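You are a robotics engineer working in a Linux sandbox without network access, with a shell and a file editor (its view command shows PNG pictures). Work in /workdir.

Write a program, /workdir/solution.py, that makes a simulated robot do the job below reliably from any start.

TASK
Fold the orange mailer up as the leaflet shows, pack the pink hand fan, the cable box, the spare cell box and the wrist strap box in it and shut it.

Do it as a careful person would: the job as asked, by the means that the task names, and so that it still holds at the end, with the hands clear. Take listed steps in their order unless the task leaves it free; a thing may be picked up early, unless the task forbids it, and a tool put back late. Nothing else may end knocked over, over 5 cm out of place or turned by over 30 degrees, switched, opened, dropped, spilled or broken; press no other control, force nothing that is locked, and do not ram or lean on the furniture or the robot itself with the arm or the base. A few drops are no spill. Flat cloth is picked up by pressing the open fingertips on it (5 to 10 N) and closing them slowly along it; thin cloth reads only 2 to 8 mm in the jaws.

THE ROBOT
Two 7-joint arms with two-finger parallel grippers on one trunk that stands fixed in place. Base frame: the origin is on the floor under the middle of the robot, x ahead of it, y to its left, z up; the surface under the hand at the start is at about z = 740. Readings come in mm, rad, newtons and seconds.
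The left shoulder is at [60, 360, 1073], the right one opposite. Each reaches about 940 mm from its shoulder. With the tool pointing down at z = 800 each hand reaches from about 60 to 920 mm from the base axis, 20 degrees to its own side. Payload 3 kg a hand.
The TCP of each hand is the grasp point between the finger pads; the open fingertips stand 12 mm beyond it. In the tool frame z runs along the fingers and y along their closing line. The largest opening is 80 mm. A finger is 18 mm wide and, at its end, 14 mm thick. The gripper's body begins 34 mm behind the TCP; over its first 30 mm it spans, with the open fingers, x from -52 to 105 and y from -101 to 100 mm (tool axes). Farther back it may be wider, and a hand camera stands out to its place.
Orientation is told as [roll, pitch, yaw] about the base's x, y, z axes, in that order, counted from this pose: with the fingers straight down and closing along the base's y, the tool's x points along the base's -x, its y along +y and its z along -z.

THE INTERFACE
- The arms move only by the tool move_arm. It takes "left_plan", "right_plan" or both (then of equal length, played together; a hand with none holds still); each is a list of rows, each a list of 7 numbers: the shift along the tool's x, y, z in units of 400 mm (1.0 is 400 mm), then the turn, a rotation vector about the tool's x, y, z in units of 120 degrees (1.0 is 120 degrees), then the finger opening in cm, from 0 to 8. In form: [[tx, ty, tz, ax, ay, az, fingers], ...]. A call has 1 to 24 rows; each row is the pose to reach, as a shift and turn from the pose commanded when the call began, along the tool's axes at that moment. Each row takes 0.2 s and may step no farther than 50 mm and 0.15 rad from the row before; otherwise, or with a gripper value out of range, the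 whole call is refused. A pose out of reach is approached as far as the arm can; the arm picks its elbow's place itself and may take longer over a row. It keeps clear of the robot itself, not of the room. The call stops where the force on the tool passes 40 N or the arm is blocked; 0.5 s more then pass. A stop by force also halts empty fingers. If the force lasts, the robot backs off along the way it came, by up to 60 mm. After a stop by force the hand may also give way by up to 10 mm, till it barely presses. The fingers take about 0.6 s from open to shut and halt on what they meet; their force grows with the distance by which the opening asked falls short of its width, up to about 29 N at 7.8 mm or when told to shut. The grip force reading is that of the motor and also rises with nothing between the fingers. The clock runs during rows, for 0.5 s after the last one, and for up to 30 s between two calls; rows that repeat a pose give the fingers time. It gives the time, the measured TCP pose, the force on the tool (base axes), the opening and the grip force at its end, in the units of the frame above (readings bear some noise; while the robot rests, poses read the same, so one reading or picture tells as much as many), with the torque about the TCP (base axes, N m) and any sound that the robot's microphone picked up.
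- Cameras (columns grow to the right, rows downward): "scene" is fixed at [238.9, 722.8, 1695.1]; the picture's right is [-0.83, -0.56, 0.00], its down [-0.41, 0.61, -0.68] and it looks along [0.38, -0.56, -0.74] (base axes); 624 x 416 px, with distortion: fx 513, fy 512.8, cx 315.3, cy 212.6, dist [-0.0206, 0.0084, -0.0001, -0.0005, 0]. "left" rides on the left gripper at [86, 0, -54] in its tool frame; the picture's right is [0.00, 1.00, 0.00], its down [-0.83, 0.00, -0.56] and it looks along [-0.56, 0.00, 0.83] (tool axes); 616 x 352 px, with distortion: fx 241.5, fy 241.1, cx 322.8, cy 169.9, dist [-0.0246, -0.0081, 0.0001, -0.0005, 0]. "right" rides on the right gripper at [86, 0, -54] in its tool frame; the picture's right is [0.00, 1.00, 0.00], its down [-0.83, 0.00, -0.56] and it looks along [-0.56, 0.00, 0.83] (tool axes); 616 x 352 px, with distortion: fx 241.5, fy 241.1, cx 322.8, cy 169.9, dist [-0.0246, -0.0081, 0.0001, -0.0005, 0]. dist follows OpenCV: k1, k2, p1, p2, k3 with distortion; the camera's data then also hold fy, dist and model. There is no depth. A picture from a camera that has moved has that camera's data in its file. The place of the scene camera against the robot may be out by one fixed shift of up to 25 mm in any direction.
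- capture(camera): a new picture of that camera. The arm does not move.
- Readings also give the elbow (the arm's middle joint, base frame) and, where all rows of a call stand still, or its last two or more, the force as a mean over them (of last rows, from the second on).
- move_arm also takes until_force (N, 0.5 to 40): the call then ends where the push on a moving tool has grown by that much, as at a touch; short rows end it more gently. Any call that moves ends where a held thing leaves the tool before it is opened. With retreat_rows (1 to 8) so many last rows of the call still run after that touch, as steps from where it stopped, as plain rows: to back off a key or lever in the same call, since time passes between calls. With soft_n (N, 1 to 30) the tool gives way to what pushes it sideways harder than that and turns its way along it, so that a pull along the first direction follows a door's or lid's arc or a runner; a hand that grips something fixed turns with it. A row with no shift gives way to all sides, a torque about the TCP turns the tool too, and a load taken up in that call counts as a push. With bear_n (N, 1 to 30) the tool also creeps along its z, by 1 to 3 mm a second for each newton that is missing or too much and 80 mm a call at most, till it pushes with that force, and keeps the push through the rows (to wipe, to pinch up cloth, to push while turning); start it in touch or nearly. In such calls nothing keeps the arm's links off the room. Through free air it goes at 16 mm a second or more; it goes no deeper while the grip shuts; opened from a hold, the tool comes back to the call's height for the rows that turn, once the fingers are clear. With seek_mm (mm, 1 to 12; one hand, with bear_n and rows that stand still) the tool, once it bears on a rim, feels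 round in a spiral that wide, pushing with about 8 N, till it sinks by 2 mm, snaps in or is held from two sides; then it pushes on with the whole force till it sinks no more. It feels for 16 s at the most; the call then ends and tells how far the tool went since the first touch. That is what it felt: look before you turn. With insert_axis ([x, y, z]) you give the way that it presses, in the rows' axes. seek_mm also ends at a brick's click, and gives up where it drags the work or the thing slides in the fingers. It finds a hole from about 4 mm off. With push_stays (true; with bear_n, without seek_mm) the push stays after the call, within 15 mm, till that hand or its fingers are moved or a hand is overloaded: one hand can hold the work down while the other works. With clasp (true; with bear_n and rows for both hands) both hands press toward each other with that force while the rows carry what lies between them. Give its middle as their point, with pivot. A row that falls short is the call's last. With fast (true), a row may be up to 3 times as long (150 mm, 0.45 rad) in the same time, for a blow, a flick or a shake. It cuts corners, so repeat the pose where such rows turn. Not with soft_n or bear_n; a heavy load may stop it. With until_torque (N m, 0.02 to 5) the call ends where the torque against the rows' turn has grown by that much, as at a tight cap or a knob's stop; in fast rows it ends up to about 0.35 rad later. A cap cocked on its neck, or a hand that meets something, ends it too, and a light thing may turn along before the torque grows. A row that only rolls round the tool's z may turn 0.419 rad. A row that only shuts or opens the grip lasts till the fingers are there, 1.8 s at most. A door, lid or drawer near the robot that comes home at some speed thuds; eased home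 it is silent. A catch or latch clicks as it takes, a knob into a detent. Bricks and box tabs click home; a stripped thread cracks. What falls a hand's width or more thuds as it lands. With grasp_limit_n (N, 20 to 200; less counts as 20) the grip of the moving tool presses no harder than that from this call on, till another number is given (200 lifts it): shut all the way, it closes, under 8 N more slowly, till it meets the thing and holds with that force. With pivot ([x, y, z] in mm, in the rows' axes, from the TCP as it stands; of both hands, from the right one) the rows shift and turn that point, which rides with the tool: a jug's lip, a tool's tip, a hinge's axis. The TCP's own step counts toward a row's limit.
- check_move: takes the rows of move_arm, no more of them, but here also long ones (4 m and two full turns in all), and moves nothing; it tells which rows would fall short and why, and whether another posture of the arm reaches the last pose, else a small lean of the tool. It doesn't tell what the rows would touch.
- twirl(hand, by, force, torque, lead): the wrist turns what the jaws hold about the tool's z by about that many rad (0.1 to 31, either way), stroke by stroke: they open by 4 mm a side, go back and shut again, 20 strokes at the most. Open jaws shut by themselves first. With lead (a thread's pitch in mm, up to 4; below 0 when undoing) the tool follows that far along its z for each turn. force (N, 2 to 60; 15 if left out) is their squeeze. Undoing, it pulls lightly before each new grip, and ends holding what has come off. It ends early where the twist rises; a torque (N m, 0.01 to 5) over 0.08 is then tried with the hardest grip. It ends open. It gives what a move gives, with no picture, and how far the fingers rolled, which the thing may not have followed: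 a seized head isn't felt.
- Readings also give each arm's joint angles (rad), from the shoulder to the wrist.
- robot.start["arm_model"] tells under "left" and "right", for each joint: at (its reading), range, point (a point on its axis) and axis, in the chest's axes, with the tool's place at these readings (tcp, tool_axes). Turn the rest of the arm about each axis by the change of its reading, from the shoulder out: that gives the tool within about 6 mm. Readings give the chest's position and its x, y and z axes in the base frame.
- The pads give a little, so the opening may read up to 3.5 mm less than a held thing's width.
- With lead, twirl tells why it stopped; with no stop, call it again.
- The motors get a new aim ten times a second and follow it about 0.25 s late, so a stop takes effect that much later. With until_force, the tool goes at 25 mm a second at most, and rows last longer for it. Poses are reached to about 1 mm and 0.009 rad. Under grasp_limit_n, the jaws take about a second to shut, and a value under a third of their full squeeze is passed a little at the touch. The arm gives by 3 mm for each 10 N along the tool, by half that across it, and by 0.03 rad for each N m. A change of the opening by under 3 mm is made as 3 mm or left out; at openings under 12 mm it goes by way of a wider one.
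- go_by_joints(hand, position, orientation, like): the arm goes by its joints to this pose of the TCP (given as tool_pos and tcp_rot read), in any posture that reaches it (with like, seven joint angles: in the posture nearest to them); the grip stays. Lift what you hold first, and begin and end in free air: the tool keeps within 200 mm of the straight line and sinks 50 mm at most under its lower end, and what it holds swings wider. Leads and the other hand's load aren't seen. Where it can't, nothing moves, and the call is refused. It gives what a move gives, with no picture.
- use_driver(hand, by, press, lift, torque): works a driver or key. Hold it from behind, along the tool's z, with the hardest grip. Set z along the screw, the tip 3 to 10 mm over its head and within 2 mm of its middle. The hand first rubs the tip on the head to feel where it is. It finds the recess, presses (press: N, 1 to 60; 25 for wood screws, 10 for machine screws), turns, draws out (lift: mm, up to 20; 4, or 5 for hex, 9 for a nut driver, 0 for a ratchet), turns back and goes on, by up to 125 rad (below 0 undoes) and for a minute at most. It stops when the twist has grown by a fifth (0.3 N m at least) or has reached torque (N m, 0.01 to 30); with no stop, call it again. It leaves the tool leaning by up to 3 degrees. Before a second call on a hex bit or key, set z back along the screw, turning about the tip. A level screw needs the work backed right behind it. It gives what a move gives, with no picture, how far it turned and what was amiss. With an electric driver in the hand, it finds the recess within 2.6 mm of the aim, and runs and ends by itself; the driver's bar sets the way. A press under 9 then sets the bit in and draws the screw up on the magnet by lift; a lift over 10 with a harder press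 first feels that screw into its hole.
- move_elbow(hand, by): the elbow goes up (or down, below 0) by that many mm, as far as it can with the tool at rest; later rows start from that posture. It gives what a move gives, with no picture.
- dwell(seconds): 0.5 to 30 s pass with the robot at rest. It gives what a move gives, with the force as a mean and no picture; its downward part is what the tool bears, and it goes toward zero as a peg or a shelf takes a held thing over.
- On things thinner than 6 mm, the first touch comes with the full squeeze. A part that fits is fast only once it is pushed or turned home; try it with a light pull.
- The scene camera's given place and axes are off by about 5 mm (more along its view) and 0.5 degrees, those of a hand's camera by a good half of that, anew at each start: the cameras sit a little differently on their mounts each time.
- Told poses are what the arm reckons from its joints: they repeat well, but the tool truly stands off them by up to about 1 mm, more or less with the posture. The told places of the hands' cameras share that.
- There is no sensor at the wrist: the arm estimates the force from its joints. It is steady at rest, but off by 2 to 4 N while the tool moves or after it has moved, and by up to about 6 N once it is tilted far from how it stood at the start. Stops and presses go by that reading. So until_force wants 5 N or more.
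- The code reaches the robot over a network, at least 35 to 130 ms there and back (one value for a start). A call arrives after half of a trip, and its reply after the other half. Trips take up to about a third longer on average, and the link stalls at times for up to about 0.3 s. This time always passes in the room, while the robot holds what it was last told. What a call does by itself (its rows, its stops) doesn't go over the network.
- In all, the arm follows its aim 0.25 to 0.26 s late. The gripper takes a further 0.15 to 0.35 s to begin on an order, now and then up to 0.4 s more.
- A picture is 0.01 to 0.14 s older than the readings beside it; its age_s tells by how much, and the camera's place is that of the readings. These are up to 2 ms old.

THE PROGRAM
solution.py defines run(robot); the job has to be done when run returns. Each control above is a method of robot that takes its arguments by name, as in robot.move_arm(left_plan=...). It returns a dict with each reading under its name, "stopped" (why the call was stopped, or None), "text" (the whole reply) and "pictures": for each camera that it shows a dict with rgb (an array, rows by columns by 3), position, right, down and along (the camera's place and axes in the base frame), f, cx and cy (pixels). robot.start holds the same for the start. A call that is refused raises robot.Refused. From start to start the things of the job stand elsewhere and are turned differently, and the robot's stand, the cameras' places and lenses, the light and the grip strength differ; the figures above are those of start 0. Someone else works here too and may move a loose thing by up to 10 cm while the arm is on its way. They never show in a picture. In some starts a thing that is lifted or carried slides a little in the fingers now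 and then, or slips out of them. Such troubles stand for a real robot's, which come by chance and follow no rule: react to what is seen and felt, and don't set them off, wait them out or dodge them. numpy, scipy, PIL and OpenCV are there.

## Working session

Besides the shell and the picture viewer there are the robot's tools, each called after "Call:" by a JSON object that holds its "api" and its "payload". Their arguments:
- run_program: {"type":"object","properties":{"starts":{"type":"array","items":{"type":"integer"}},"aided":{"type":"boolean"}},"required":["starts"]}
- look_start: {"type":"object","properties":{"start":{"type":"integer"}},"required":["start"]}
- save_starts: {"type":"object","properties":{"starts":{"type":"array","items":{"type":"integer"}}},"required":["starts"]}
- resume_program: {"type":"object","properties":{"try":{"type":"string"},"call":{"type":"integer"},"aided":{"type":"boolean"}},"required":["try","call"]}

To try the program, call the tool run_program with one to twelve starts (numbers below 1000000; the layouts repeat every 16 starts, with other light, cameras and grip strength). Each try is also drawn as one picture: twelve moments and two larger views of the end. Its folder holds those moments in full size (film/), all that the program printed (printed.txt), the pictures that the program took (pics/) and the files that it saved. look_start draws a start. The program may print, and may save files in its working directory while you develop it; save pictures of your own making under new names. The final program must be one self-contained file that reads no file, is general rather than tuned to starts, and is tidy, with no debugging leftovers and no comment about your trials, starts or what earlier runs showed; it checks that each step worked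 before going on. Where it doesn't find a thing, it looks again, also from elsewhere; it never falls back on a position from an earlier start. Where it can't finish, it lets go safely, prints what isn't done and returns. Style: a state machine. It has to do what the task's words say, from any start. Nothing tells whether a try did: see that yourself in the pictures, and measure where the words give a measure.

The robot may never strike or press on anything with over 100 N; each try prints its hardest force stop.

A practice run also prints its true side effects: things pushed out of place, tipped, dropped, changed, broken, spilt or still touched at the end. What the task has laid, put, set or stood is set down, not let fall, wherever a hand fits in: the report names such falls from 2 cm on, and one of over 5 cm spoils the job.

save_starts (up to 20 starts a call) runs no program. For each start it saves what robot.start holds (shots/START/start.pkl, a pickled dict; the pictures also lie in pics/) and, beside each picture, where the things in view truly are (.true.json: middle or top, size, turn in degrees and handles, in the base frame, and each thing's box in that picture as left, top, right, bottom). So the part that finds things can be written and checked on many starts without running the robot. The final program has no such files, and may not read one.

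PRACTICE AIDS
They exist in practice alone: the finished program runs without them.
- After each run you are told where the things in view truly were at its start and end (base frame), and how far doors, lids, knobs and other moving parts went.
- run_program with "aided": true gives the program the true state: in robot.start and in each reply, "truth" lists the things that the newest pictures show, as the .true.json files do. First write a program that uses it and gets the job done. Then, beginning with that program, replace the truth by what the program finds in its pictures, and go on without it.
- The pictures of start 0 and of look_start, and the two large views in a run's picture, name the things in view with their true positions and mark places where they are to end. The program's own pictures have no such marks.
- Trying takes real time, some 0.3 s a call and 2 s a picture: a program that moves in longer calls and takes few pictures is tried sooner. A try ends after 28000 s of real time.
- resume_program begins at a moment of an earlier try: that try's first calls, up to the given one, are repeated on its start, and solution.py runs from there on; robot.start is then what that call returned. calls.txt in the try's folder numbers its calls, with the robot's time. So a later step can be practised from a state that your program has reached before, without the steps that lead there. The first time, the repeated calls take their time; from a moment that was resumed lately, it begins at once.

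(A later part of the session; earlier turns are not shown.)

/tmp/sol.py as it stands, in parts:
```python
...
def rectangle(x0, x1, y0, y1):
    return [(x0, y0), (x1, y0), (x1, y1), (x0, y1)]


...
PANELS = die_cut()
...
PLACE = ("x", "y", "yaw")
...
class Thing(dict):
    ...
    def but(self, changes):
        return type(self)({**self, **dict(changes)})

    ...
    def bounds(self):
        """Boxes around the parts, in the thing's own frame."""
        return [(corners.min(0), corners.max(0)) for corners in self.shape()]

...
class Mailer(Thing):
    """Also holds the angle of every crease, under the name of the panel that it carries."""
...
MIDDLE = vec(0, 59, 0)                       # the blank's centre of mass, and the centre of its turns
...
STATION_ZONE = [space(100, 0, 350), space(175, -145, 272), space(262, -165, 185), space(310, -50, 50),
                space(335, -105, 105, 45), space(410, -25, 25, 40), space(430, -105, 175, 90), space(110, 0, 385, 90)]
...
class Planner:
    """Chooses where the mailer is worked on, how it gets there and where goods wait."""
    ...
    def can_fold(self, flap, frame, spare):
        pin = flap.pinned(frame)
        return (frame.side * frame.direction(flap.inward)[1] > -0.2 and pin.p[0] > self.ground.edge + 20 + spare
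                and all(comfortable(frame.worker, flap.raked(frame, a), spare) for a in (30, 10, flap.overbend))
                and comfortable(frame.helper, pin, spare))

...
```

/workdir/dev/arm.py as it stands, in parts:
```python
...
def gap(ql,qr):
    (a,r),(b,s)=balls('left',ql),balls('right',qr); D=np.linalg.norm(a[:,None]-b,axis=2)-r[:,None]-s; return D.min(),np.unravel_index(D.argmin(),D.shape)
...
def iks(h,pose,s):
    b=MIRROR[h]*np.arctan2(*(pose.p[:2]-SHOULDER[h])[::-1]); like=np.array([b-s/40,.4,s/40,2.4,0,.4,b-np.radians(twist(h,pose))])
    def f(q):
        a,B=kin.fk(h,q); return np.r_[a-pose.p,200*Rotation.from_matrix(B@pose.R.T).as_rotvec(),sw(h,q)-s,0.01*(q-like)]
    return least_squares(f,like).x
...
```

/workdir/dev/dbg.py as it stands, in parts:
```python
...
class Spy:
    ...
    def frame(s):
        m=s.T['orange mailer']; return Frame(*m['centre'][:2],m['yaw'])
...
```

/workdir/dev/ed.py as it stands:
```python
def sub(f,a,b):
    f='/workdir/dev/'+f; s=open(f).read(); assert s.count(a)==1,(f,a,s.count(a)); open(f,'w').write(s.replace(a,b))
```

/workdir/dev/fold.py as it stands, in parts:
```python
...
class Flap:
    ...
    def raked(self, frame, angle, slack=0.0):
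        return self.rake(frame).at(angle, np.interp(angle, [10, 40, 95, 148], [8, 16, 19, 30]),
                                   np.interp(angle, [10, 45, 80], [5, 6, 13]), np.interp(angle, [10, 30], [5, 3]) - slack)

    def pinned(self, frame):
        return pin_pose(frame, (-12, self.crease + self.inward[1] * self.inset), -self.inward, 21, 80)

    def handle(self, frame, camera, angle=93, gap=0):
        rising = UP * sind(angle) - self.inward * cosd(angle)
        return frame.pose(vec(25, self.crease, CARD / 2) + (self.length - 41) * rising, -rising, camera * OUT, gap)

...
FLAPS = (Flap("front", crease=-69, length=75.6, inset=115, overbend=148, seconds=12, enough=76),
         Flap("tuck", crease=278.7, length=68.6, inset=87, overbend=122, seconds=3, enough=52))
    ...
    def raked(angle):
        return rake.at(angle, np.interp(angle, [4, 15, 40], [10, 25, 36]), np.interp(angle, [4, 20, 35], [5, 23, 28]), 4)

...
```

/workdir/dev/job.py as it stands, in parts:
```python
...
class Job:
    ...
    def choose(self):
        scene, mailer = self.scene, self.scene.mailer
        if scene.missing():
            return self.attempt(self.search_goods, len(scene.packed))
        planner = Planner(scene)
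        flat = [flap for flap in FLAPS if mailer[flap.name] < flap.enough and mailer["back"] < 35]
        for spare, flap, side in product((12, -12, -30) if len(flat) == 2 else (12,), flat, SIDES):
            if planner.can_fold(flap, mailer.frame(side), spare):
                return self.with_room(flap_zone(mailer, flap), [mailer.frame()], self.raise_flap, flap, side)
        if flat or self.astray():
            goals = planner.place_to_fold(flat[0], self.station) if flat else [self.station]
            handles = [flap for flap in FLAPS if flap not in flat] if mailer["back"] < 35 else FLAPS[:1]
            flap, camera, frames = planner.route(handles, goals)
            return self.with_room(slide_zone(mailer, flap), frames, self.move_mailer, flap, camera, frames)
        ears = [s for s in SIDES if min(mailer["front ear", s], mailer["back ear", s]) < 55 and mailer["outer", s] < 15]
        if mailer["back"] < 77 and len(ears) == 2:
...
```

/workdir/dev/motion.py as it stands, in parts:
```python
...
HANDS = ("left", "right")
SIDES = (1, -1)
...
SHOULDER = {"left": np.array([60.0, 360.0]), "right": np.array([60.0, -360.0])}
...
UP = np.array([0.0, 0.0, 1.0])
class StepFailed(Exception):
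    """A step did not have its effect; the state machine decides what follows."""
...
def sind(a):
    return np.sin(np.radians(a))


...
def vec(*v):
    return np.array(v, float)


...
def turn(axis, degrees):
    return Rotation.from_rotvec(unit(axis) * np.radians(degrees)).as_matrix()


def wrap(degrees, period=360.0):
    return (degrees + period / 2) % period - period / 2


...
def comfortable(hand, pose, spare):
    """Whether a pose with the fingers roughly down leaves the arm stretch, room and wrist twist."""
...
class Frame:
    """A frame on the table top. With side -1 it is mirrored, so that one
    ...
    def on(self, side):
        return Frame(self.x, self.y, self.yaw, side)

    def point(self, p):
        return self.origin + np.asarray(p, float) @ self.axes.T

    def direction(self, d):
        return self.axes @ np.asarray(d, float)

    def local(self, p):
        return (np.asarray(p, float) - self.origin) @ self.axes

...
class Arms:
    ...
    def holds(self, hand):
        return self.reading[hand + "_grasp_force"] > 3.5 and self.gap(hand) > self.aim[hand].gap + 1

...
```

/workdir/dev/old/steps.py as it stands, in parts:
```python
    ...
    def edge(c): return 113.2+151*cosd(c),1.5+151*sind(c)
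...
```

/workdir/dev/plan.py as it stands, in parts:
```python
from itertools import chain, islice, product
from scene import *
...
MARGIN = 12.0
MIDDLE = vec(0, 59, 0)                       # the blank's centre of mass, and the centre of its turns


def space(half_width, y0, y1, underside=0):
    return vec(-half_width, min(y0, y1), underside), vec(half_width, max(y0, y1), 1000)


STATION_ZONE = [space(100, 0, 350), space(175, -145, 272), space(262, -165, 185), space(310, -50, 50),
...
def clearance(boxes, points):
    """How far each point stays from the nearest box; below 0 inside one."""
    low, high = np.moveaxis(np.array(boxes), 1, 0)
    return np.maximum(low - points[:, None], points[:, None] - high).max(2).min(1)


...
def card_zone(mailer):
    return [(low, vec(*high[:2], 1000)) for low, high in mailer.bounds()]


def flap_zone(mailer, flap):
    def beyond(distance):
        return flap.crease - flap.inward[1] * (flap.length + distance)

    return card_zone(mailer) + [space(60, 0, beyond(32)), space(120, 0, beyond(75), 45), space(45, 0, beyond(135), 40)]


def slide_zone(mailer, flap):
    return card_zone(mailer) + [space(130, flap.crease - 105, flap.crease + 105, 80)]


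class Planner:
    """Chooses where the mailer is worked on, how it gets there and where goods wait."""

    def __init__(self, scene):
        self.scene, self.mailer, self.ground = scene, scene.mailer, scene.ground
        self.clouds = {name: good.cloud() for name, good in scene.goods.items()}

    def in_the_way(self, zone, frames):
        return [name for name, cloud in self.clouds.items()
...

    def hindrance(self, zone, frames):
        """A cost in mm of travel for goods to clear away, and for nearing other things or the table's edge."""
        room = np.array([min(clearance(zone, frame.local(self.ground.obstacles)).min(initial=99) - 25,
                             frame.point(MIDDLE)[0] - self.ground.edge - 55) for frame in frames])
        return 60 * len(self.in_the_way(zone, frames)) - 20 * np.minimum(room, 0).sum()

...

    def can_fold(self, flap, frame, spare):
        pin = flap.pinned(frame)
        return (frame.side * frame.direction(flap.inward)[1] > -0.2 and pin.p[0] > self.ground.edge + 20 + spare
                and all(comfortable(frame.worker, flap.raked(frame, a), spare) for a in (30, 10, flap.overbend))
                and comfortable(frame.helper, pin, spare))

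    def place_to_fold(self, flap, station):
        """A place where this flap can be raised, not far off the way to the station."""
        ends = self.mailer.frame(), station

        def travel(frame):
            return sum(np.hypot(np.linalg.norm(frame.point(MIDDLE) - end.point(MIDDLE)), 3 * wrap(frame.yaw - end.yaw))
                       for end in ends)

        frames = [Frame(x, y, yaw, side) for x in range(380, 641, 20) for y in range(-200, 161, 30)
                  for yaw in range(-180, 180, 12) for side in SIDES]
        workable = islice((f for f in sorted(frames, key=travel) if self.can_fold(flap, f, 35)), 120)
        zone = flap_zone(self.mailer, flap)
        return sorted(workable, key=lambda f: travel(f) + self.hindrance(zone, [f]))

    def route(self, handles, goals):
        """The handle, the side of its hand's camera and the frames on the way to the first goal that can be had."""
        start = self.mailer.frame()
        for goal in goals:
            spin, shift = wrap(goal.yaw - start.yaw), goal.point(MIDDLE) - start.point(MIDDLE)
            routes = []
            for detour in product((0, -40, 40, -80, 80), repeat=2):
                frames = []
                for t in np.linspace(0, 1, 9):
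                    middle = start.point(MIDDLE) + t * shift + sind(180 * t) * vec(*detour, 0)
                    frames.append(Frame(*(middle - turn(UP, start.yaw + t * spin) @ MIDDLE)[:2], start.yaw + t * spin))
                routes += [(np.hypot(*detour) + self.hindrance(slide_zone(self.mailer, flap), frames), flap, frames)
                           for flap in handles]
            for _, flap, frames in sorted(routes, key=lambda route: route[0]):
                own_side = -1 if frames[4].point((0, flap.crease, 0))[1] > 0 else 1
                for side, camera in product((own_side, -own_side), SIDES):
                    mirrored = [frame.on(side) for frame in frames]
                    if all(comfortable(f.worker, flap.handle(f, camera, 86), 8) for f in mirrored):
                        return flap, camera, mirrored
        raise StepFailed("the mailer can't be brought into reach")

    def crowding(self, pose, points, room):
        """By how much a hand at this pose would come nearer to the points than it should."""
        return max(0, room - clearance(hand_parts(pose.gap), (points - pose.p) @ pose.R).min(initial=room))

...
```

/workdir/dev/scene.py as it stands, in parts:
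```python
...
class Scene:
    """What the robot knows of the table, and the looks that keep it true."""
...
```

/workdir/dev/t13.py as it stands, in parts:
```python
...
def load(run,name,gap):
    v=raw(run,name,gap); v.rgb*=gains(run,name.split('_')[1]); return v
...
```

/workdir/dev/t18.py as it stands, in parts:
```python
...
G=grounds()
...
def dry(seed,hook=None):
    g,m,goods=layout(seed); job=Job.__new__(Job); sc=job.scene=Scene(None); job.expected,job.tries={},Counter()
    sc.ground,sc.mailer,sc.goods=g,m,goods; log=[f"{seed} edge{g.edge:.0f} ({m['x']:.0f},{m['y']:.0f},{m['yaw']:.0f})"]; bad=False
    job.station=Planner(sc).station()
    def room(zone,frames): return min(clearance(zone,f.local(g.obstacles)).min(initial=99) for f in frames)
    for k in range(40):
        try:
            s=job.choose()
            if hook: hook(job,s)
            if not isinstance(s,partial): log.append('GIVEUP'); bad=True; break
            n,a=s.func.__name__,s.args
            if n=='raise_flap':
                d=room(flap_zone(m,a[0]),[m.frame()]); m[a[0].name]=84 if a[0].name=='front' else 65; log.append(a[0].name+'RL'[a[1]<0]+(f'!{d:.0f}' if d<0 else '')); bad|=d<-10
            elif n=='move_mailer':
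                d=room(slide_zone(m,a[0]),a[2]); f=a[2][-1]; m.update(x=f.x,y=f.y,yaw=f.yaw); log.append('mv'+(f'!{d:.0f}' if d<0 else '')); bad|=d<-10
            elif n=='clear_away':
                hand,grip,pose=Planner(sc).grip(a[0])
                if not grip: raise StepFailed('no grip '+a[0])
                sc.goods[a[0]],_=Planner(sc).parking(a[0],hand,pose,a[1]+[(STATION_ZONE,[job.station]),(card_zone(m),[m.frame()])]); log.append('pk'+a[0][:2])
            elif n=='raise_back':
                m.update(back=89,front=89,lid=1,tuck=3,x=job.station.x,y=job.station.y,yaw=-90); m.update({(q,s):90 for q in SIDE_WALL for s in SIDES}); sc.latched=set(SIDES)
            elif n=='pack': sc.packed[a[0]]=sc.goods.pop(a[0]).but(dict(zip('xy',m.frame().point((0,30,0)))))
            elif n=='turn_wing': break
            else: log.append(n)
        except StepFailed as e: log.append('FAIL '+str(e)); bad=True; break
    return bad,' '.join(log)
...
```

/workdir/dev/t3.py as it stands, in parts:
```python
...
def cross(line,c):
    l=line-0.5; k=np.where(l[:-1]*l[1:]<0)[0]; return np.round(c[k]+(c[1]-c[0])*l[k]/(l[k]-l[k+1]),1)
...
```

View /workdir/v/a.png

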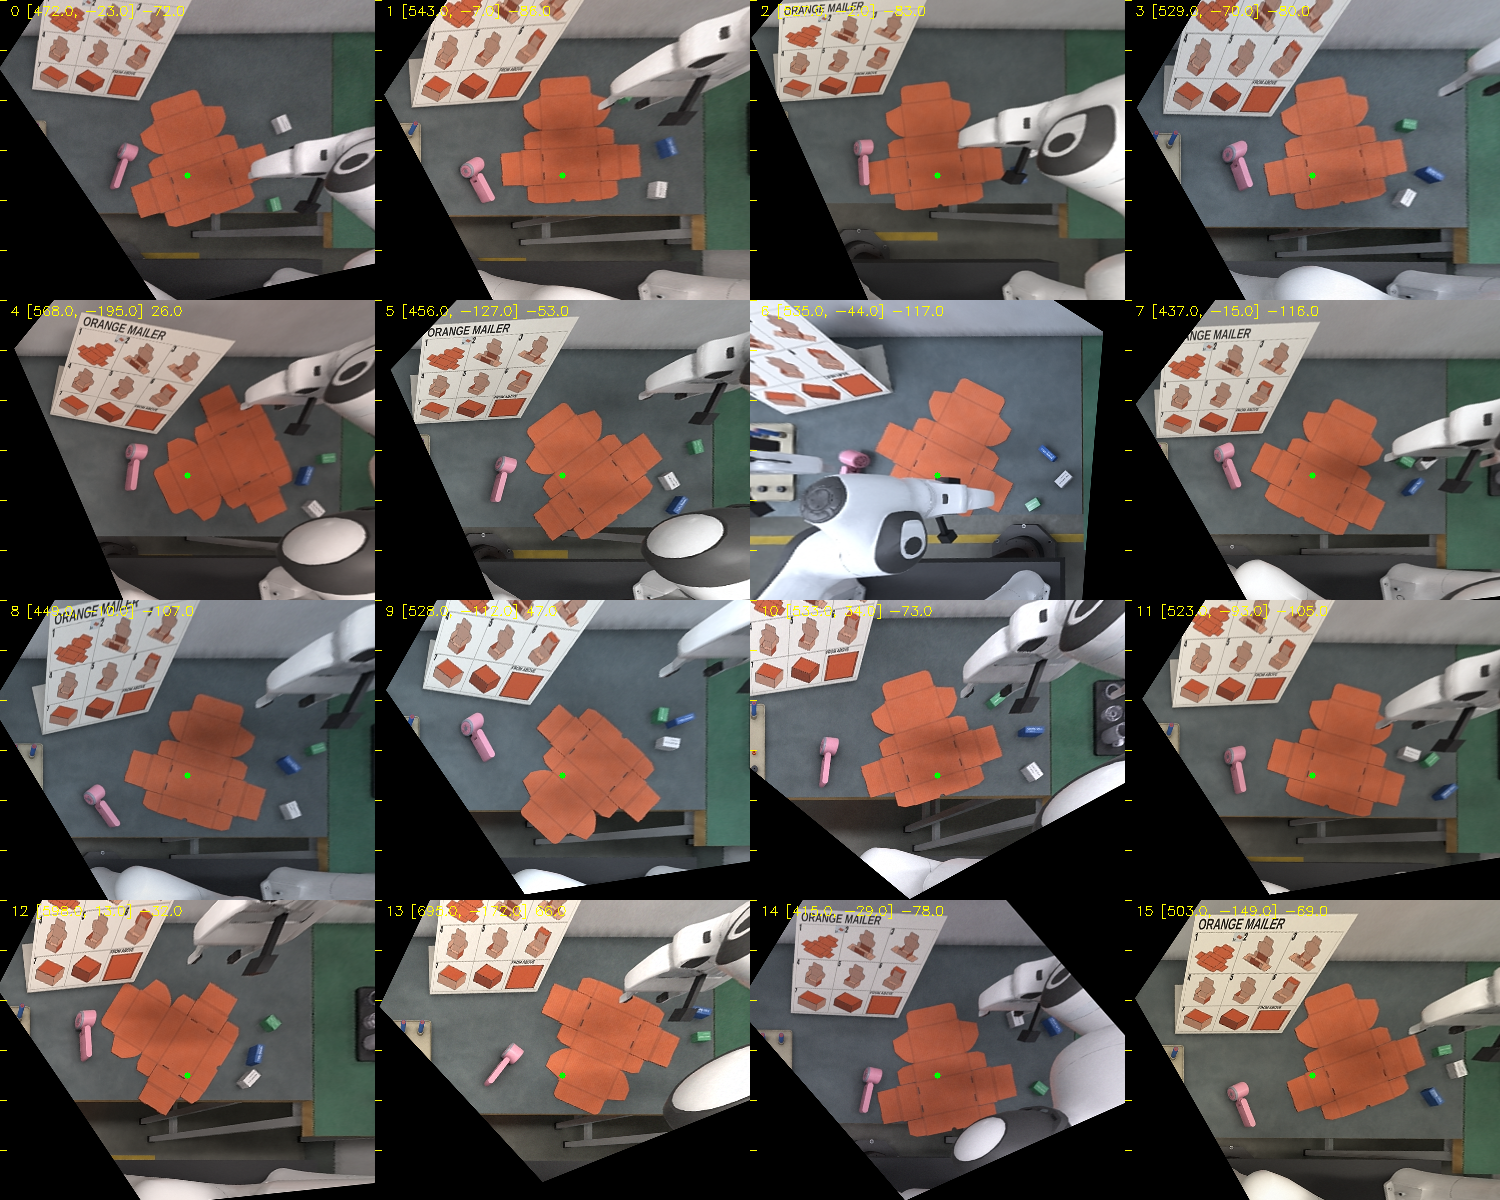

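```bash
cd /workdir; cd dev; cat > t19.py <<'EOF'
"t19.py seeds...: dry run of given seeds"
from t18 import *
for seed in map(int,sys.argv[1:]):
    t=time.process_time(); bad,o=dry(seed); print('BAD' if bad else 'ok',o,f'{time.process_time()-t:.0f}s',flush=True)
EOF
(OMP_NUM_THREADS=1 python t19.py 0 46 59 60 61 74 77 92 114 115 123 128 192 195 198 26 38 99 138 42 > /tmp/a.txt &  OMP_NUM_THREADS=1 python t19.py 19 40 48 70 121 129 136 139 9 13 52 110 119 132 135 183 197 > /tmp/b.txt; wait); cat /tmp/a.txt /tmp/b.txt
```

```text
BAD 0 edge345 (573,-180,49) pksp frontR tuckL FAIL the mailer can't be brought into reach 2s
BAD 46 edge300 (630,-174,44) pkca frontR tuckL FAIL the mailer can't be brought into reach 2s
BAD 59 edge350 (653,-175,32) frontR pkha tuckL FAIL the mailer can't be brought into reach 2s
BAD 60 edge400 (492,-165,-63) FAIL the mailer can't be brought into reach 1s
BAD 61 edge350 (616,49,75) FAIL the mailer can't be brought into reach 1s
BAD 74 edge400 (660,42,142) frontL tuckR FAIL the mailer can't be brought into reach 0s
BAD 77 edge350 (636,-84,103) FAIL the mailer can't be brought into reach 1s
BAD 92 edge400 (587,-122,36) frontR tuckL FAIL the mailer can't be brought into reach 0s
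BAD 114 edge400 (621,-65,82) frontR mv tuckL FAIL the mailer can't be brought into reach 1s
BAD 115 edge295 (542,-145,45) frontR mv tuckL FAIL the mailer can't be brought into reach 1s
BAD 123 edge350 (552,-127,66) frontR mv tuckL FAIL the mailer can't be brought into reach 1s
BAD 128 edge345 (610,-89,57) frontR tuckL FAIL the mailer can't be brought into reach 0s
BAD 192 edge345 (632,-180,57) frontR tuckL FAIL the mailer can't be brought into reach 0s
BAD 195 edge295 (476,-132,-72) FAIL the mailer can't be brought into reach 1s
BAD 198 edge345 (673,-113,107) FAIL the mailer can't be brought into reach 1s
BAD 26 edge400 (659,-110,75) tuckL FAIL there is no free spot for the spare cell box 2s
BAD 38 edge345 (520,-54,-5) frontR FAIL there is no free spot for the hand fan 1s
BAD 99 edge295 (528,-99,2) pkca pkwr frontR FAIL there is no free spot for the hand fan 2s
BAD 138 edge400 (615,-167,54) FAIL there is no free spot for the cable box 1s
BAD 42 edge400 (669,43,99) tuckR mv frontL FAIL no grip cable box 1s
BAD 19 edge295 (555,-143,-29) frontR tuckL!-43 pkca mv pkha pksp 3s
BAD 40 edge250 (432,-74,-47) tuckL!-42 pksp mv frontR mv pkha 4s
BAD 48 edge345 (542,-84,-40) frontR tuckL!-37 mv pkha 2s
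BAD 70 edge345 (561,-124,-43) frontR tuckL!-45 mv 0s
BAD 121 edge345 (527,-159,-20) frontR pkha tuckL!-17 mv 1s
BAD 129 edge345 (483,-1,-42) frontR pkha tuckL!-37 mv 2s
BAD 136 edge250 (481,-82,-46) frontR tuckL!-51 mv pkha pksp 3s
BAD 139 edge350 (553,-171,-30) pkca pkwr frontR tuckL!-21 mv pkha 3s
BAD 9 edge345 (574,20,133) frontL!-34 mv tuckR mv 1s
BAD 13 edge350 (671,63,131) frontL!-53 tuckR mv pkha 1s
BAD 52 edge245 (548,8,161) frontL!-40 tuckR mv pkha pksp 3s
BAD 110 edge300 (547,57,155) frontL!-24 tuckR mv pkha pksp 2s
BAD 119 edge250 (523,83,164) frontL!-39 tuckR mv pkha 1s
BAD 132 edge245 (559,25,138) frontL!-55 pksp mv!-9 tuckR mv 3s
BAD 135 edge250 (503,87,147) pkha frontL!-29 mv tuckR mv 2s
BAD 183 edge250 (552,54,163) frontL!-31 tuckR mv pkha pkca 2s
BAD 197 edge295 (584,76,156) frontL!-38 tuckR mv!-12 pkha 1s
```

```bash
cd /workdir/dev; cat > t20.py <<'EOF'
"dry run on the 16 real layouts"
import t18
from t18 import *
def real():
    R={}
    for d in sorted(glob.glob('/workdir/runs/0[67][0-9]*')):
        f=glob.glob(d+'/state*.pkl')
        if not f: continue
        try: s=pickle.load(open(min(f),'rb'))['scene']
        except Exception: continue
        m=s.get('mailer')
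        if m and m['front']<5 and m['tuck']<5 and m['back']<5 and len(s['goods'])==4: R[int(d.split('start')[1])%16]=s
    return R
R=real()
def lay(k): s=R[k]; return s['ground'],s['mailer'].but({}),dict(s['goods'])
if __name__=='__main__':
    t18.layout=lay
    for k in sorted(R):
        g,m,_=lay(k); mid=m.frame().point(MIDDLE); c=m.frame().point((0,101,0))
        bad,o=dry(k); print('BAD' if bad else 'ok',o,f'| centre-edge {c[0]-g.edge:.0f} centre ({c[0]:.0f},{c[1]:.0f}) from right end {c[1]-g.span[0]:.0f}',flush=True)
EOF
OMP_NUM_THREADS=1 python t20.py | tee /tmp/real082.txt; python - <<'EOF'
import json,glob
for i in (0,5,12):
    f=glob.glob(f'/workdir/shots/{i}/pics/*scene*.true.json')[0]
    t=json.load(open(f))
    for x in (t if isinstance(t,list) else t.get('things',t)):
        if 'leaflet' in str(x): print(x)
EOF
```

```text
ok 0 edge345 (471,-23,-71) frontR mv tuckL pkha mv | centre-edge 222 centre (567,9) from right end 534
ok 1 edge345 (543,-6,-86) frontR mv tuckR mv pkha | centre-edge 298 centre (643,0) from right end 525
ok 2 edge400 (529,-2,-83) frontR mv tuckL pkha mv | centre-edge 229 centre (629,10) from right end 540
ok 3 edge295 (530,-69,-79) frontR mv tuckR pkca mv pkha | centre-edge 334 centre (629,-51) from right end 524
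ok 4 edge245 (568,-195,26) pksp frontR pkha tuckL mv | centre-edge 279 centre (524,-104) from right end 471
BAD 5 edge295 (457,-127,-53) tuckL!-17 pkca mv frontR pkha mv | centre-edge 242 centre (537,-66) from right end 509
ok 6 edge345 (535,-43,-116) frontL mv tuckR pkha mv | centre-edge 280 centre (625,-88) from right end 487
ok 7 edge250 (438,-16,-117) frontL tuckR mv pkha | centre-edge 278 centre (528,-61) from right end 469
ok 8 edge250 (450,-10,-107) frontL mv tuckR mv pksp pkha pkca | centre-edge 296 centre (546,-40) from right end 485
ok 9 edge345 (528,-112,48) frontR mv tuckL mv | centre-edge 109 centre (454,-44) from right end 481
ok 10 edge400 (532,34,-73) frontR mv tuckL mv pkha | centre-edge 229 centre (629,64) from right end 489
ok 11 edge350 (523,-92,-106) frontL mv tuckR mv pkha | centre-edge 271 centre (621,-119) from right end 456
BAD 12 edge400 (596,13,-32) frontR pkha tuckL!-49 pksp pkca mv | centre-edge 249 centre (649,99) from right end 574
ok 13 edge350 (695,-171,66) tuckL mv frontR pkha mv | centre-edge 253 centre (603,-131) from right end 444
ok 14 edge300 (415,-28,-78) frontR mv tuckR pkha mv | centre-edge 214 centre (514,-7) from right end 518
ok 15 edge245 (503,-149,-70) frontR mv tuckR mv pkha | centre-edge 353 centre (598,-114) from right end 461/workdir/dev/t20.py:9: DeprecationWarning: Pickle, copy, and deepcopy support will be removed from itertools in Python 3.14.
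  try: s=pickle.load(open(min(f),'rb'))['scene']
```

```bash
cd /workdir/dev; cat > t21.py <<'EOF'
"which tier lets a first flap be raised in place"
from t18 import *
from collections import Counter
r=np.random.default_rng(1)
def sample_(anyyaw):
    while True:
        g=G[r.choice(sorted(G))]; c=vec(r.uniform(450 if anyyaw else 500,660),g.span[0]+r.uniform(430,590),0)
        yaw=r.uniform(-180,180) if anyyaw else r.uniform(-130,-50)
        if (110 if anyyaw else 195)<c[0]-g.edge<365: break
    o=c-turn(UP,yaw)@vec(0,101,0)
    return g,Mailer(dict.fromkeys(PANELS,0.0),colour='orange',x=o[0],y=o[1],yaw=yaw)
def tier(g,m,tiers=(12,-12,-30)):
    sc=Scene(None); sc.ground,sc.mailer=g,m; P=Planner(sc)
    for spare,flap,side in product(tiers,FLAPS,SIDES):
        if P.can_fold(flap,m.frame(side),spare): return spare
if __name__=='__main__':
  for anyyaw in (0,1):
    C=Counter()
    for k in range(1000):
        g,m=sample_(anyyaw); t=tier(g,m); C[t]+=1
        if t is None and C[t]<22: print('  ',g.edge,[round(m[n]) for n in PLACE])
    print(anyyaw,C)
EOF
OMP_NUM_THREADS=1 python t21.py 2>/dev/null; cat kin.py arm.py
```

```text
   245.0 [493, -176, -70]
   350.0 [463, -121, -75]
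   245.0 [455, -138, -70]
   245.0 [426, -160, -76]
   345.0 [487, -151, -71]
   295.0 [420, -167, -77]
   295.0 [458, -161, -78]
   245.0 [479, -138, -68]
   295.0 [466, -168, -74]
   245.0 [471, -173, -63]
   250.0 [461, -112, -73]
0 Counter({12: 896, -12: 70, -30: 23, None: 11})
   295.0 [619, -89, 110]
   245.0 [662, -71, 108]
   400.0 [630, 64, 71]
   345.0 [466, -115, -72]
   400.0 [669, 102, 69]
   295.0 [472, -152, -69]
   295.0 [454, -118, -70]
   245.0 [490, -159, -65]
   400.0 [656, 53, 60]
   345.0 [593, -109, 106]
1 Counter({12: 935, -12: 43, -30: 12, None: 10})
import numpy as np,pickle
from scipy.spatial.transform import Rotation
from scipy.optimize import least_squares
S=pickle.load(open('/workdir/shots/1/start.pkl','rb'))
def fk(h,q,all=False):
    m=S['arm_model'][h]; R=np.eye(3); t=np.zeros(3); P=[]
    for p,ax,at,a in zip(np.array(m['point']),np.array(m['axis']),m['at'],q):
        P.append(R@p+t)
        Q=Rotation.from_rotvec(ax*(a-at)).as_matrix()
        t=t+R@(p-Q@p); R=R@Q
    c=np.array([0,0,1073.])
    out=R@np.array(m['tcp'])+t+c,R@np.array(m['tool_axes']).T
    return out+(np.array(P)+c,) if all else out
def ik(h,p,R,like,w=(0.01,0.001,1,0.001,0.01,0.001,0.001)):
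    m=S['arm_model'][h]; lo,hi=np.array(m['range']).T
    def f(q):
        a,B=fk(h,q); return np.r_[(a-p),200*Rotation.from_matrix(B@R.T).as_rotvec(),(q-like)*np.array(w)]
    r=least_squares(f,np.clip(like,lo+.01,hi-.01),bounds=(lo,hi)); return r.x,np.linalg.norm(r.fun[:6])
from job import *
import kin
from scipy.optimize import least_squares
def chain(h,q):
    m=kin.S['arm_model'][h]; R=np.eye(3); t=np.zeros(3); P=[];A=[]
    for p,ax,at,a in zip(np.array(m['point']),np.array(m['axis']),m['at'],q):
        P.append(R@p+t+[0,0,1073]); A.append(R@ax); Q=Rotation.from_rotvec(ax*(a-at)).as_matrix(); t=t+R@(p-Q@p); R=R@Q
    return np.array(P),np.array(A)
SG={h:np.sign(chain(h,[0,.3,0,2.3,0,.6,0])[1][5][1])*MIRROR[h] for h in HANDS}
def balls(h,q):
    P,A=chain(h,q); W=P[4]; y=A[5]*SG[h]; z=A[4]*np.sign(A[4]@(W-P[3])); p,R=kin.fk(h,q); J7=p-210*R[:,2]
    L=[(W+y*75,55),(W+y*40,55),(W,52),(W-y*15,48),((W+J7)/2,50),(J7,48),(J7-R[:,2]*20,46)]+[(W+y*85-z*d,32) for d in(50,90,130,170)]+[(W+y*20-z*d,58) for d in(210,260)]
    return np.array([c for c,_ in L]),np.array([r for _,r in L])
def gap(ql,qr):
    (a,r),(b,s)=balls('left',ql),balls('right',qr); D=np.linalg.norm(a[:,None]-b,axis=2)-r[:,None]-s; return D.min(),np.unravel_index(D.argmin(),D.shape)
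def sw(h,q):
    P=chain(h,q)[0]; a=unit(P[4]-P[0]); e=P[3]-P[0]; return np.degrees(np.arctan2(e@unit(np.cross(a,UP))*MIRROR[h],e@unit(UP-a*a[2])))
def iks(h,pose,s):
    b=MIRROR[h]*np.arctan2(*(pose.p[:2]-SHOULDER[h])[::-1]); like=np.array([b-s/40,.4,s/40,2.4,0,.4,b-np.radians(twist(h,pose))])
    def f(q):
        a,B=kin.fk(h,q); return np.r_[a-pose.p,200*Rotation.from_matrix(B@pose.R.T).as_rotvec(),sw(h,q)-s,0.01*(q-like)]
    return least_squares(f,like).x
def hand(frame,x,z,gap,roll=0.,pitch=5.):
    Q=turn(OUT,pitch)@turn(REAR,roll); return frame.pose(vec(x,0,z)-Q@OUT*gap/2,Q@-UP,Q@-REAR,gap)
if __name__=='__main__':
    qr=[1.141,0.433,-0.363,2.424,0.85,0.305,-1.548]
    for ql in([1.314,0.583,-0.728,2.356,1.189,0.375,-0.951],[1.44,0.663,-0.845,2.339,1.269,0.449,-0.826],[1.428,0.66,-0.813,2.304,1.361,0.454,-0.604],[0.963,0.454,-0.412,2.403,0.946,0.243,-1.019]): print(round(gap(ql,qr)[0]),[int(i) for i in gap(ql,qr)[1]],round(sw('left',ql)),round(sw('right',qr)))
    for x,y in((440,0),(500,27)):
      fr=Frame(x,y,-90,-1)
      for nm,p in(('ear60',ear_pose(fr,1,60)),('ear138',ear_pose(fr,1,138)),('fear138',ear_pose(fr,-1,138)),('over',hand(fr,64,85,34,10)),('roll',hand(fr,115.5,52,60,6))):
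        o=f'{x} {nm:8s}'
        for s,c in((-8,-3),(0,0),(0,15),(15,0),(15,15),(25,25)):
            ql,qr=iks('left',p,s),iks('right',clamp_pose(fr,0,0),c); o+=f' | {gap(ql,qr)[0]:4.0f} ({ql[4]:.1f},{ql[5]:.2f})'
        print(o)
      print(np.round(ql,2),np.round(qr,2))
```

```bash
cd /workdir/dev; cat > t22.py <<'EOF'
from arm import *
F=FLAPS[0]
for fr in (Frame(480,-140,-90,-1),Frame(471,-23,-71,1),Frame(463,-121,-75,-1),Frame(493,-176,-70,-1),Frame(420,-167,-77,-1),Frame(471,-173,-63,-1)):
    o=f'{fr.x},{fr.y},{fr.yaw},{fr.side}:'
    qp=iks(fr.helper,F.pinned(fr),10)
    for a in (10,45,90,120,148):
        qw=iks(fr.worker,F.raked(fr,a),10); ql,qr=(qw,qp) if fr.worker=='left' else (qp,qw)
        o+=f' {gap(ql,qr)[0]:4.0f}'
    print(o,np.round(qp,2),np.round(qw,2),[comfortable(fr.worker,F.raked(fr,a),12) for a in (10,30,148)],comfortable(fr.helper,F.pinned(fr),12))
F=FLAPS[1]
for fr in (Frame(619,-89,110,-1),Frame(630,64,71,1),Frame(656,53,60,1),Frame(695,-171,66,-1)):
    o=f'{fr.x},{fr.y},{fr.yaw},{fr.side}:'
    qp=iks(fr.helper,F.pinned(fr),10)
    for a in (10,45,90,122):
        qw=iks(fr.worker,F.raked(fr,a),10); ql,qr=(qw,qp) if fr.worker=='left' else (qp,qw)
        o+=f' {gap(ql,qr)[0]:4.0f}'
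    print(o,np.round(qp,2),np.round(qw,2),[comfortable(fr.worker,F.raked(fr,a),-12) for a in (10,30,122)],comfortable(fr.helper,F.pinned(fr),-12))
EOF
OMP_NUM_THREADS=1 python t22.py
```

```text
480,-140,-90,-1:   90   86   56   35   20 [ 0.09  0.64  0.29  2.05 -0.07  0.82 -2.74] [ 0.65  0.68  0.28  1.96 -1.35  0.57  2.05] [np.True_, np.True_, np.True_] True
471,-23,-71,1:   96  102   31   52   52 [ 0.35  0.72  0.26  1.9   0.16  0.78 -2.37] [ 0.62  0.59  0.29  2.48  0.84 -0.55 -0.36] [np.True_, np.True_, np.True_] True
463,-121,-75,-1:   67   66   32   18    6 [ 0.18  0.65  0.29  2.03 -0.14  0.86 -2.85] [ 0.7   0.66  0.29  1.98 -1.21  0.7   2.21] [np.True_, np.True_, np.True_] True
493,-176,-70,-1:   74   65   27   18   14 [ 0.09  0.66  0.28  2.   -0.22  0.89 -2.97] [ 0.79  0.8   0.24  1.71 -1.04  0.81  2.11] [np.True_, np.True_, np.True_] True
420,-167,-77,-1:   66   68   36   18    6 [ 0.06  0.54  0.34  2.25 -0.17  0.75 -2.84] [ 0.82  0.68  0.28  1.92 -1.15  0.74  2.21] [np.True_, np.False_, np.True_] True
471,-173,-63,-1:   64   58   18    9    9 [ 0.11  0.63  0.3   2.06 -0.27  0.86 -3.01] [ 0.83  0.79  0.24  1.71 -0.98  0.88  2.21] [np.True_, np.True_, np.True_] True
619,-89,110,-1:   20   26   -5  -19 [ 0.12  0.52  0.35  2.31 -0.2   0.72 -2.86] [ 0.87  0.7   0.27  1.84 -0.91  0.79  2.14] [np.True_, np.True_, np.True_] True
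630,64,71,1:   19   25   -7  -21 [ 0.19  0.55  0.33  2.23 -0.16  0.76 -2.83] [ 0.8   0.65  0.29  1.93 -0.97  0.74  2.14] [np.True_, np.True_, np.True_] True
656,53,60,1:   25   32   -4  -10 [ 0.16  0.59  0.31  2.14 -0.27  0.82 -2.99] [ 0.84  0.79  0.25  1.66 -0.82  0.89  2.13] [np.True_, np.True_, np.True_] True
695,-171,66,-1:   60   71   35   20 [ 0.19  0.66  0.28  2.02  0.15  0.73 -2.42] [ 0.44  0.58  0.32  2.13 -1.47  0.28  1.66] [np.True_, np.True_, np.True_] True
```

```bash
cd /workdir/dev; python - <<'EOF'
from ed import sub
sub('plan.py','''MIDDLE = vec(0, 59, 0)                       # the blank's centre of mass, and the centre of its turns
''','''MIDDLE = vec(0, 59, 0)                       # the blank's centre of mass, and the centre of its turns

# What a fold has to leave: spare reach, room from other things, and how far the arms may cross.
Leeway = namedtuple("Leeway", "reach room crossing")
AMPLE, ENOUGH = Leeway(35, 10, 0.15), Leeway(12, -10, 0.2)
SCANT = Leeway(12, -50, 0.2), Leeway(-12, -50, 0.2), Leeway(-30, -50, 0.2), Leeway(-12, -90, 0.5), Leeway(-30, -90, 0.5)
''')
sub('plan.py','''def flap_zone(mailer, flap):
    def beyond(distance):
        return flap.crease - flap.inward[1] * (flap.length + distance)

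    return card_zone(mailer) + [space(60, 0, beyond(32)), space(120, 0, beyond(75), 45), space(45, 0, beyond(135), 40)]
''','''def rake_zone(flap):
    def beyond(distance):
        return flap.crease - flap.inward[1] * (flap.length + distance)

    return [space(60, 0, beyond(32)), space(120, 0, beyond(75), 45), space(45, 0, beyond(135), 40)]


def flap_zone(mailer, flap):
    return card_zone(mailer) + rake_zone(flap)
''')
sub('plan.py','''    def hindrance(self, zone, frames):
        """A cost in mm of travel for goods to clear away, and for nearing other things or the table's edge."""
        room = np.array([min(clearance(zone, frame.local(self.ground.obstacles)).min(initial=99) - 25,
                             frame.point(MIDDLE)[0] - self.ground.edge - 55) for frame in frames])
''','''    def room(self, zone, frame):
        return clearance(zone, frame.local(self.ground.obstacles)).min(initial=99)

    def hindrance(self, zone, frames):
        """A cost in mm of travel for goods to clear away, and for nearing other things or the table's edge."""
        room = [min(self.room(zone, frame) - 25, frame.point(MIDDLE)[0] - self.ground.edge - 55) for frame in frames]
''')
sub('plan.py','''    def can_fold(self, flap, frame, spare):
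        pin = flap.pinned(frame)
        return (frame.side * frame.direction(flap.inward)[1] > -0.2 and pin.p[0] > self.ground.edge + 20 + spare
                and all(comfortable(frame.worker, flap.raked(frame, a), spare) for a in (30, 10, flap.overbend))
                and comfortable(frame.helper, pin, spare))
''','''    def can_fold(self, flap, frame, leeway):
        pin, (spare, room, crossing) = flap.pinned(frame), leeway
        return (frame.side * frame.direction(flap.inward)[1] > -crossing and pin.p[0] > self.ground.edge + 20 + spare
                and all(comfortable(frame.worker, flap.raked(frame, a), spare) for a in (30, 10, flap.overbend))
                and comfortable(frame.helper, pin, spare) and self.room(rake_zone(flap), frame) > room)
''')
sub('plan.py','self.can_fold(flap, f, 35)','self.can_fold(flap, f, AMPLE)')
s=open('plan.py').read()
a=s.index('    def route(self'); b=s.index('    def crowding(self')
s=s[:a]+'''    def paths(self, goal):
        """Ways for the mailer to the goal, each as its extra length and its frames."""
        start = self.mailer.frame()
        spin, shift = wrap(goal.yaw - start.yaw), goal.point(MIDDLE) - start.point(MIDDLE)
        for detour in product((0, -40, 40, -80, 80), repeat=2):
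            frames = []
            for t in np.linspace(0, 1, 9):
                middle = start.point(MIDDLE) + t * shift + sind(180 * t) * vec(*detour, 0)
                frames.append(Frame(*(middle - turn(UP, start.yaw + t * spin) @ MIDDLE)[:2], start.yaw + t * spin))
            yield np.hypot(*detour), frames

    def route(self, handles, goals):
        """The first leg of the best way to the first goal that can be had, with new grips where one won't do."""
        for goal in goals:
            routes = []
            for cost, frames in self.paths(goal):
                legs = []
                while len(frames) > 1 and (holds := [leg for flap in handles for leg in longest_hold(flap, frames)]):
                    costs = [self.hindrance(slide_zone(self.mailer, leg.flap), frames) - 30 * len(leg.frames) for leg in holds]
                    legs.append(holds[np.argmin(costs)])
                    frames = frames[len(legs[-1].frames) - 1:]
                if len(frames) == 1:
                    cost += sum(150 + self.hindrance(slide_zone(self.mailer, leg.flap), leg.frames) for leg in legs)
                    routes.append((cost, legs[0]))
            if routes:
                return min(routes, key=lambda route: route[0])[1]
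        raise StepFailed("the mailer can't be brought into reach")

'''+s[b:]
s=s.replace('''class Planner:''','''def longest_hold(flap, frames):
    """Yields the grip on this flap that leads the mailer farthest along the frames, if any does."""
    own_side = -1 if frames[len(frames) // 2].point((0, flap.crease, 0))[1] > 0 else 1
    legs = [Leg(flap, camera, list(takewhile(lambda f: comfortable(f.worker, flap.handle(f, camera, 86), 8),
                                             (frame.on(side) for frame in frames))))
            for side, camera in product((own_side, -own_side), SIDES)]
    best = max(legs, key=lambda leg: len(leg.frames))
    if len(best.frames) > 1:
        yield best


class Planner:''').replace('from itertools import chain, islice, product','from itertools import chain, islice, product, takewhile')
s=s.replace('''Leeway = namedtuple''','''Leg = namedtuple("Leg", "flap camera frames")
Leeway = namedtuple''')
open('plan.py','w').write(s)
sub('job.py','''        for spare, flap, side in product((12, -12, -30) if len(flat) == 2 else (12,), flat, SIDES):
            if planner.can_fold(flap, mailer.frame(side), spare):''','''        for leeway, flap, side in product((ENOUGH, *SCANT) if len(flat) == 2 else (ENOUGH,), flat, SIDES):
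            if planner.can_fold(flap, mailer.frame(side), leeway):''')
EOF
(OMP_NUM_THREADS=1 python t19.py 0 46 59 60 61 74 77 92 114 115 123 128 192 195 198 26 38 99 138 42 > /tmp/a.txt 2>&1 &  OMP_NUM_THREADS=1 python t20.py > /tmp/b.txt 2>&1; wait); cat /tmp/a.txt; cut -d'|' -f1 /tmp/b.txt; python -V
```

```text
ok 0 edge345 (573,-180,49) pksp frontR tuckL mv mv 2s
ok 46 edge300 (630,-174,44) pkca frontR tuckL mv mv 3s
ok 59 edge350 (653,-175,32) frontR pkha tuckL mv mv 2s
ok 60 edge400 (492,-165,-63) frontL mv tuckL mv 1s
ok 61 edge350 (616,49,75) tuckR mv frontR mv 1s
ok 74 edge400 (660,42,142) frontL tuckR mv mv pkha 1s
ok 77 edge350 (636,-84,103) tuckL mv frontL mv pkha 2s
ok 92 edge400 (587,-122,36) frontR tuckL mv mv pkha 1s
ok 114 edge400 (621,-65,82) frontR mv tuckL mv mv 2s
ok 115 edge295 (542,-145,45) frontR mv tuckL mv pkha mv 5s
ok 123 edge350 (552,-127,66) frontR mv tuckL pkwr mv pkha mv 5s
ok 128 edge345 (610,-89,57) frontR tuckL pkha mv mv 3s
ok 192 edge345 (632,-180,57) frontR tuckL mv mv 1s
ok 195 edge295 (476,-132,-72) frontL mv tuckR mv 2s
ok 198 edge345 (673,-113,107) tuckL mv frontL mv 1s
BAD 26 edge400 (659,-110,75) tuckL FAIL there is no free spot for the spare cell box 2s
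BAD 38 edge345 (520,-54,-5) frontR FAIL there is no free spot for the hand fan 1s
BAD 99 edge295 (528,-99,2) pkca pkwr frontR FAIL there is no free spot for the hand fan 2s
BAD 138 edge400 (615,-167,54) FAIL there is no free spot for the cable box 1s
ok 42 edge400 (669,43,99) tuckR mv frontL pkca mv 4s
/workdir/dev/t20.py:9: DeprecationWarning: Pickle, copy, and deepcopy support will be removed from itertools in Python 3.14.
  try: s=pickle.load(open(min(f),'rb'))['scene']
ok 0 edge345 (471,-23,-71) frontR mv tuckL pkha mv 
ok 1 edge345 (543,-6,-86) frontR mv tuckR mv pkha 
ok 2 edge400 (529,-2,-83) frontR mv tuckL pkha mv 
ok 3 edge295 (530,-69,-79) frontR mv tuckR pkca mv pkha 
ok 4 edge245 (568,-195,26) pksp frontR pkha tuckL mv mv 
BAD 5 edge295 (457,-127,-53) tuckL!-17 pkca mv frontR pkha mv 
ok 6 edge345 (535,-43,-116) frontL mv tuckR pkha mv 
ok 7 edge250 (438,-16,-117) frontL tuckR mv pkha 
ok 8 edge250 (450,-10,-107) frontL mv tuckR mv pksp pkha pkca 
ok 9 edge345 (528,-112,48) frontR mv tuckL mv 
ok 10 edge400 (532,34,-73) frontR mv tuckL mv pkha 
ok 11 edge350 (523,-92,-106) frontL mv tuckR mv pkha 
ok 12 edge400 (596,13,-32) frontR mv tuckL pksp pkca mv 
ok 13 edge350 (695,-171,66) tuckL mv frontR pkha mv 
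ok 14 edge300 (415,-28,-78) frontR mv tuckR pkha mv 
ok 15 edge245 (503,-149,-70) frontR mv tuckR mv pkha 
Python 3.13.15
```

```bash
cd /workdir/dev; cat > t23.py <<'EOF'
"draw the last decision of failing seeds"
from t18 import *
import cv2
ims=[]
for seed in map(int,sys.argv[1:]):
    last={}
    def hook(job,s): last.update(job=job,s=s)
    print(dry(seed,hook)); job,s=last['job'],last['s']; sc=job.scene
    im=np.full((450,700,3),255,np.uint8); P=lambda p:(int(350-p[1]/2),int(500-p[0]/2))
    def boxes(B,f,c):
        for lo,hi in B: cv2.polylines(im,[np.array([P(f.point((x,y,0))) for x,y in rectangle(lo[0],hi[0],lo[1],hi[1])])],True,c,1)
    boxes(STATION_ZONE,job.station,(200,200,200))
    if isinstance(s,partial) and s.func.__name__=='clear_away':
        for z,fs in s.args[1]:
            for f in fs: boxes(z,f,(255,200,150))
    boxes(sc.mailer.bounds(),sc.mailer.frame(),(0,100,255))
    for n,g in sc.goods.items(): boxes(g.bounds(),g.frame(),(0,0,0)); cv2.putText(im,n[:2],P(g.frame().origin),0,0.4,(0,0,200))
    for p in sc.ground.obstacles: cv2.circle(im,P(p),1,(0,150,0))
    g=sc.ground; cv2.rectangle(im,P((g.edge,g.span[0])),P((g.edge+700,g.span[1])),(0,0,0)); cv2.putText(im,str(seed),(10,440),0,0.6,(0,0,0))
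    for h in HANDS: cv2.circle(im,P(SHOULDER[h]),154,(200,0,200)); cv2.circle(im,P(SHOULDER[h]),390,(200,0,200))
    ims.append(im)
ims+=[np.full_like(im,255)]*(len(ims)%2)
cv2.imwrite('/workdir/v/a.png',np.vstack([np.hstack(ims[k:k+2]) for k in range(0,len(ims),2)]))
EOF
OMP_NUM_THREADS=1 python t23.py 26 38 99 138 2>/dev/null
```

```text
(True, '26 edge400 (659,-110,75) tuckL FAIL there is no free spot for the spare cell box')
(True, '38 edge345 (520,-54,-5) frontR FAIL there is no free spot for the hand fan')
(True, '99 edge295 (528,-99,2) pkca pkwr frontR FAIL there is no free spot for the hand fan')
(True, '138 edge400 (615,-167,54) FAIL there is no free spot for the cable box')
```

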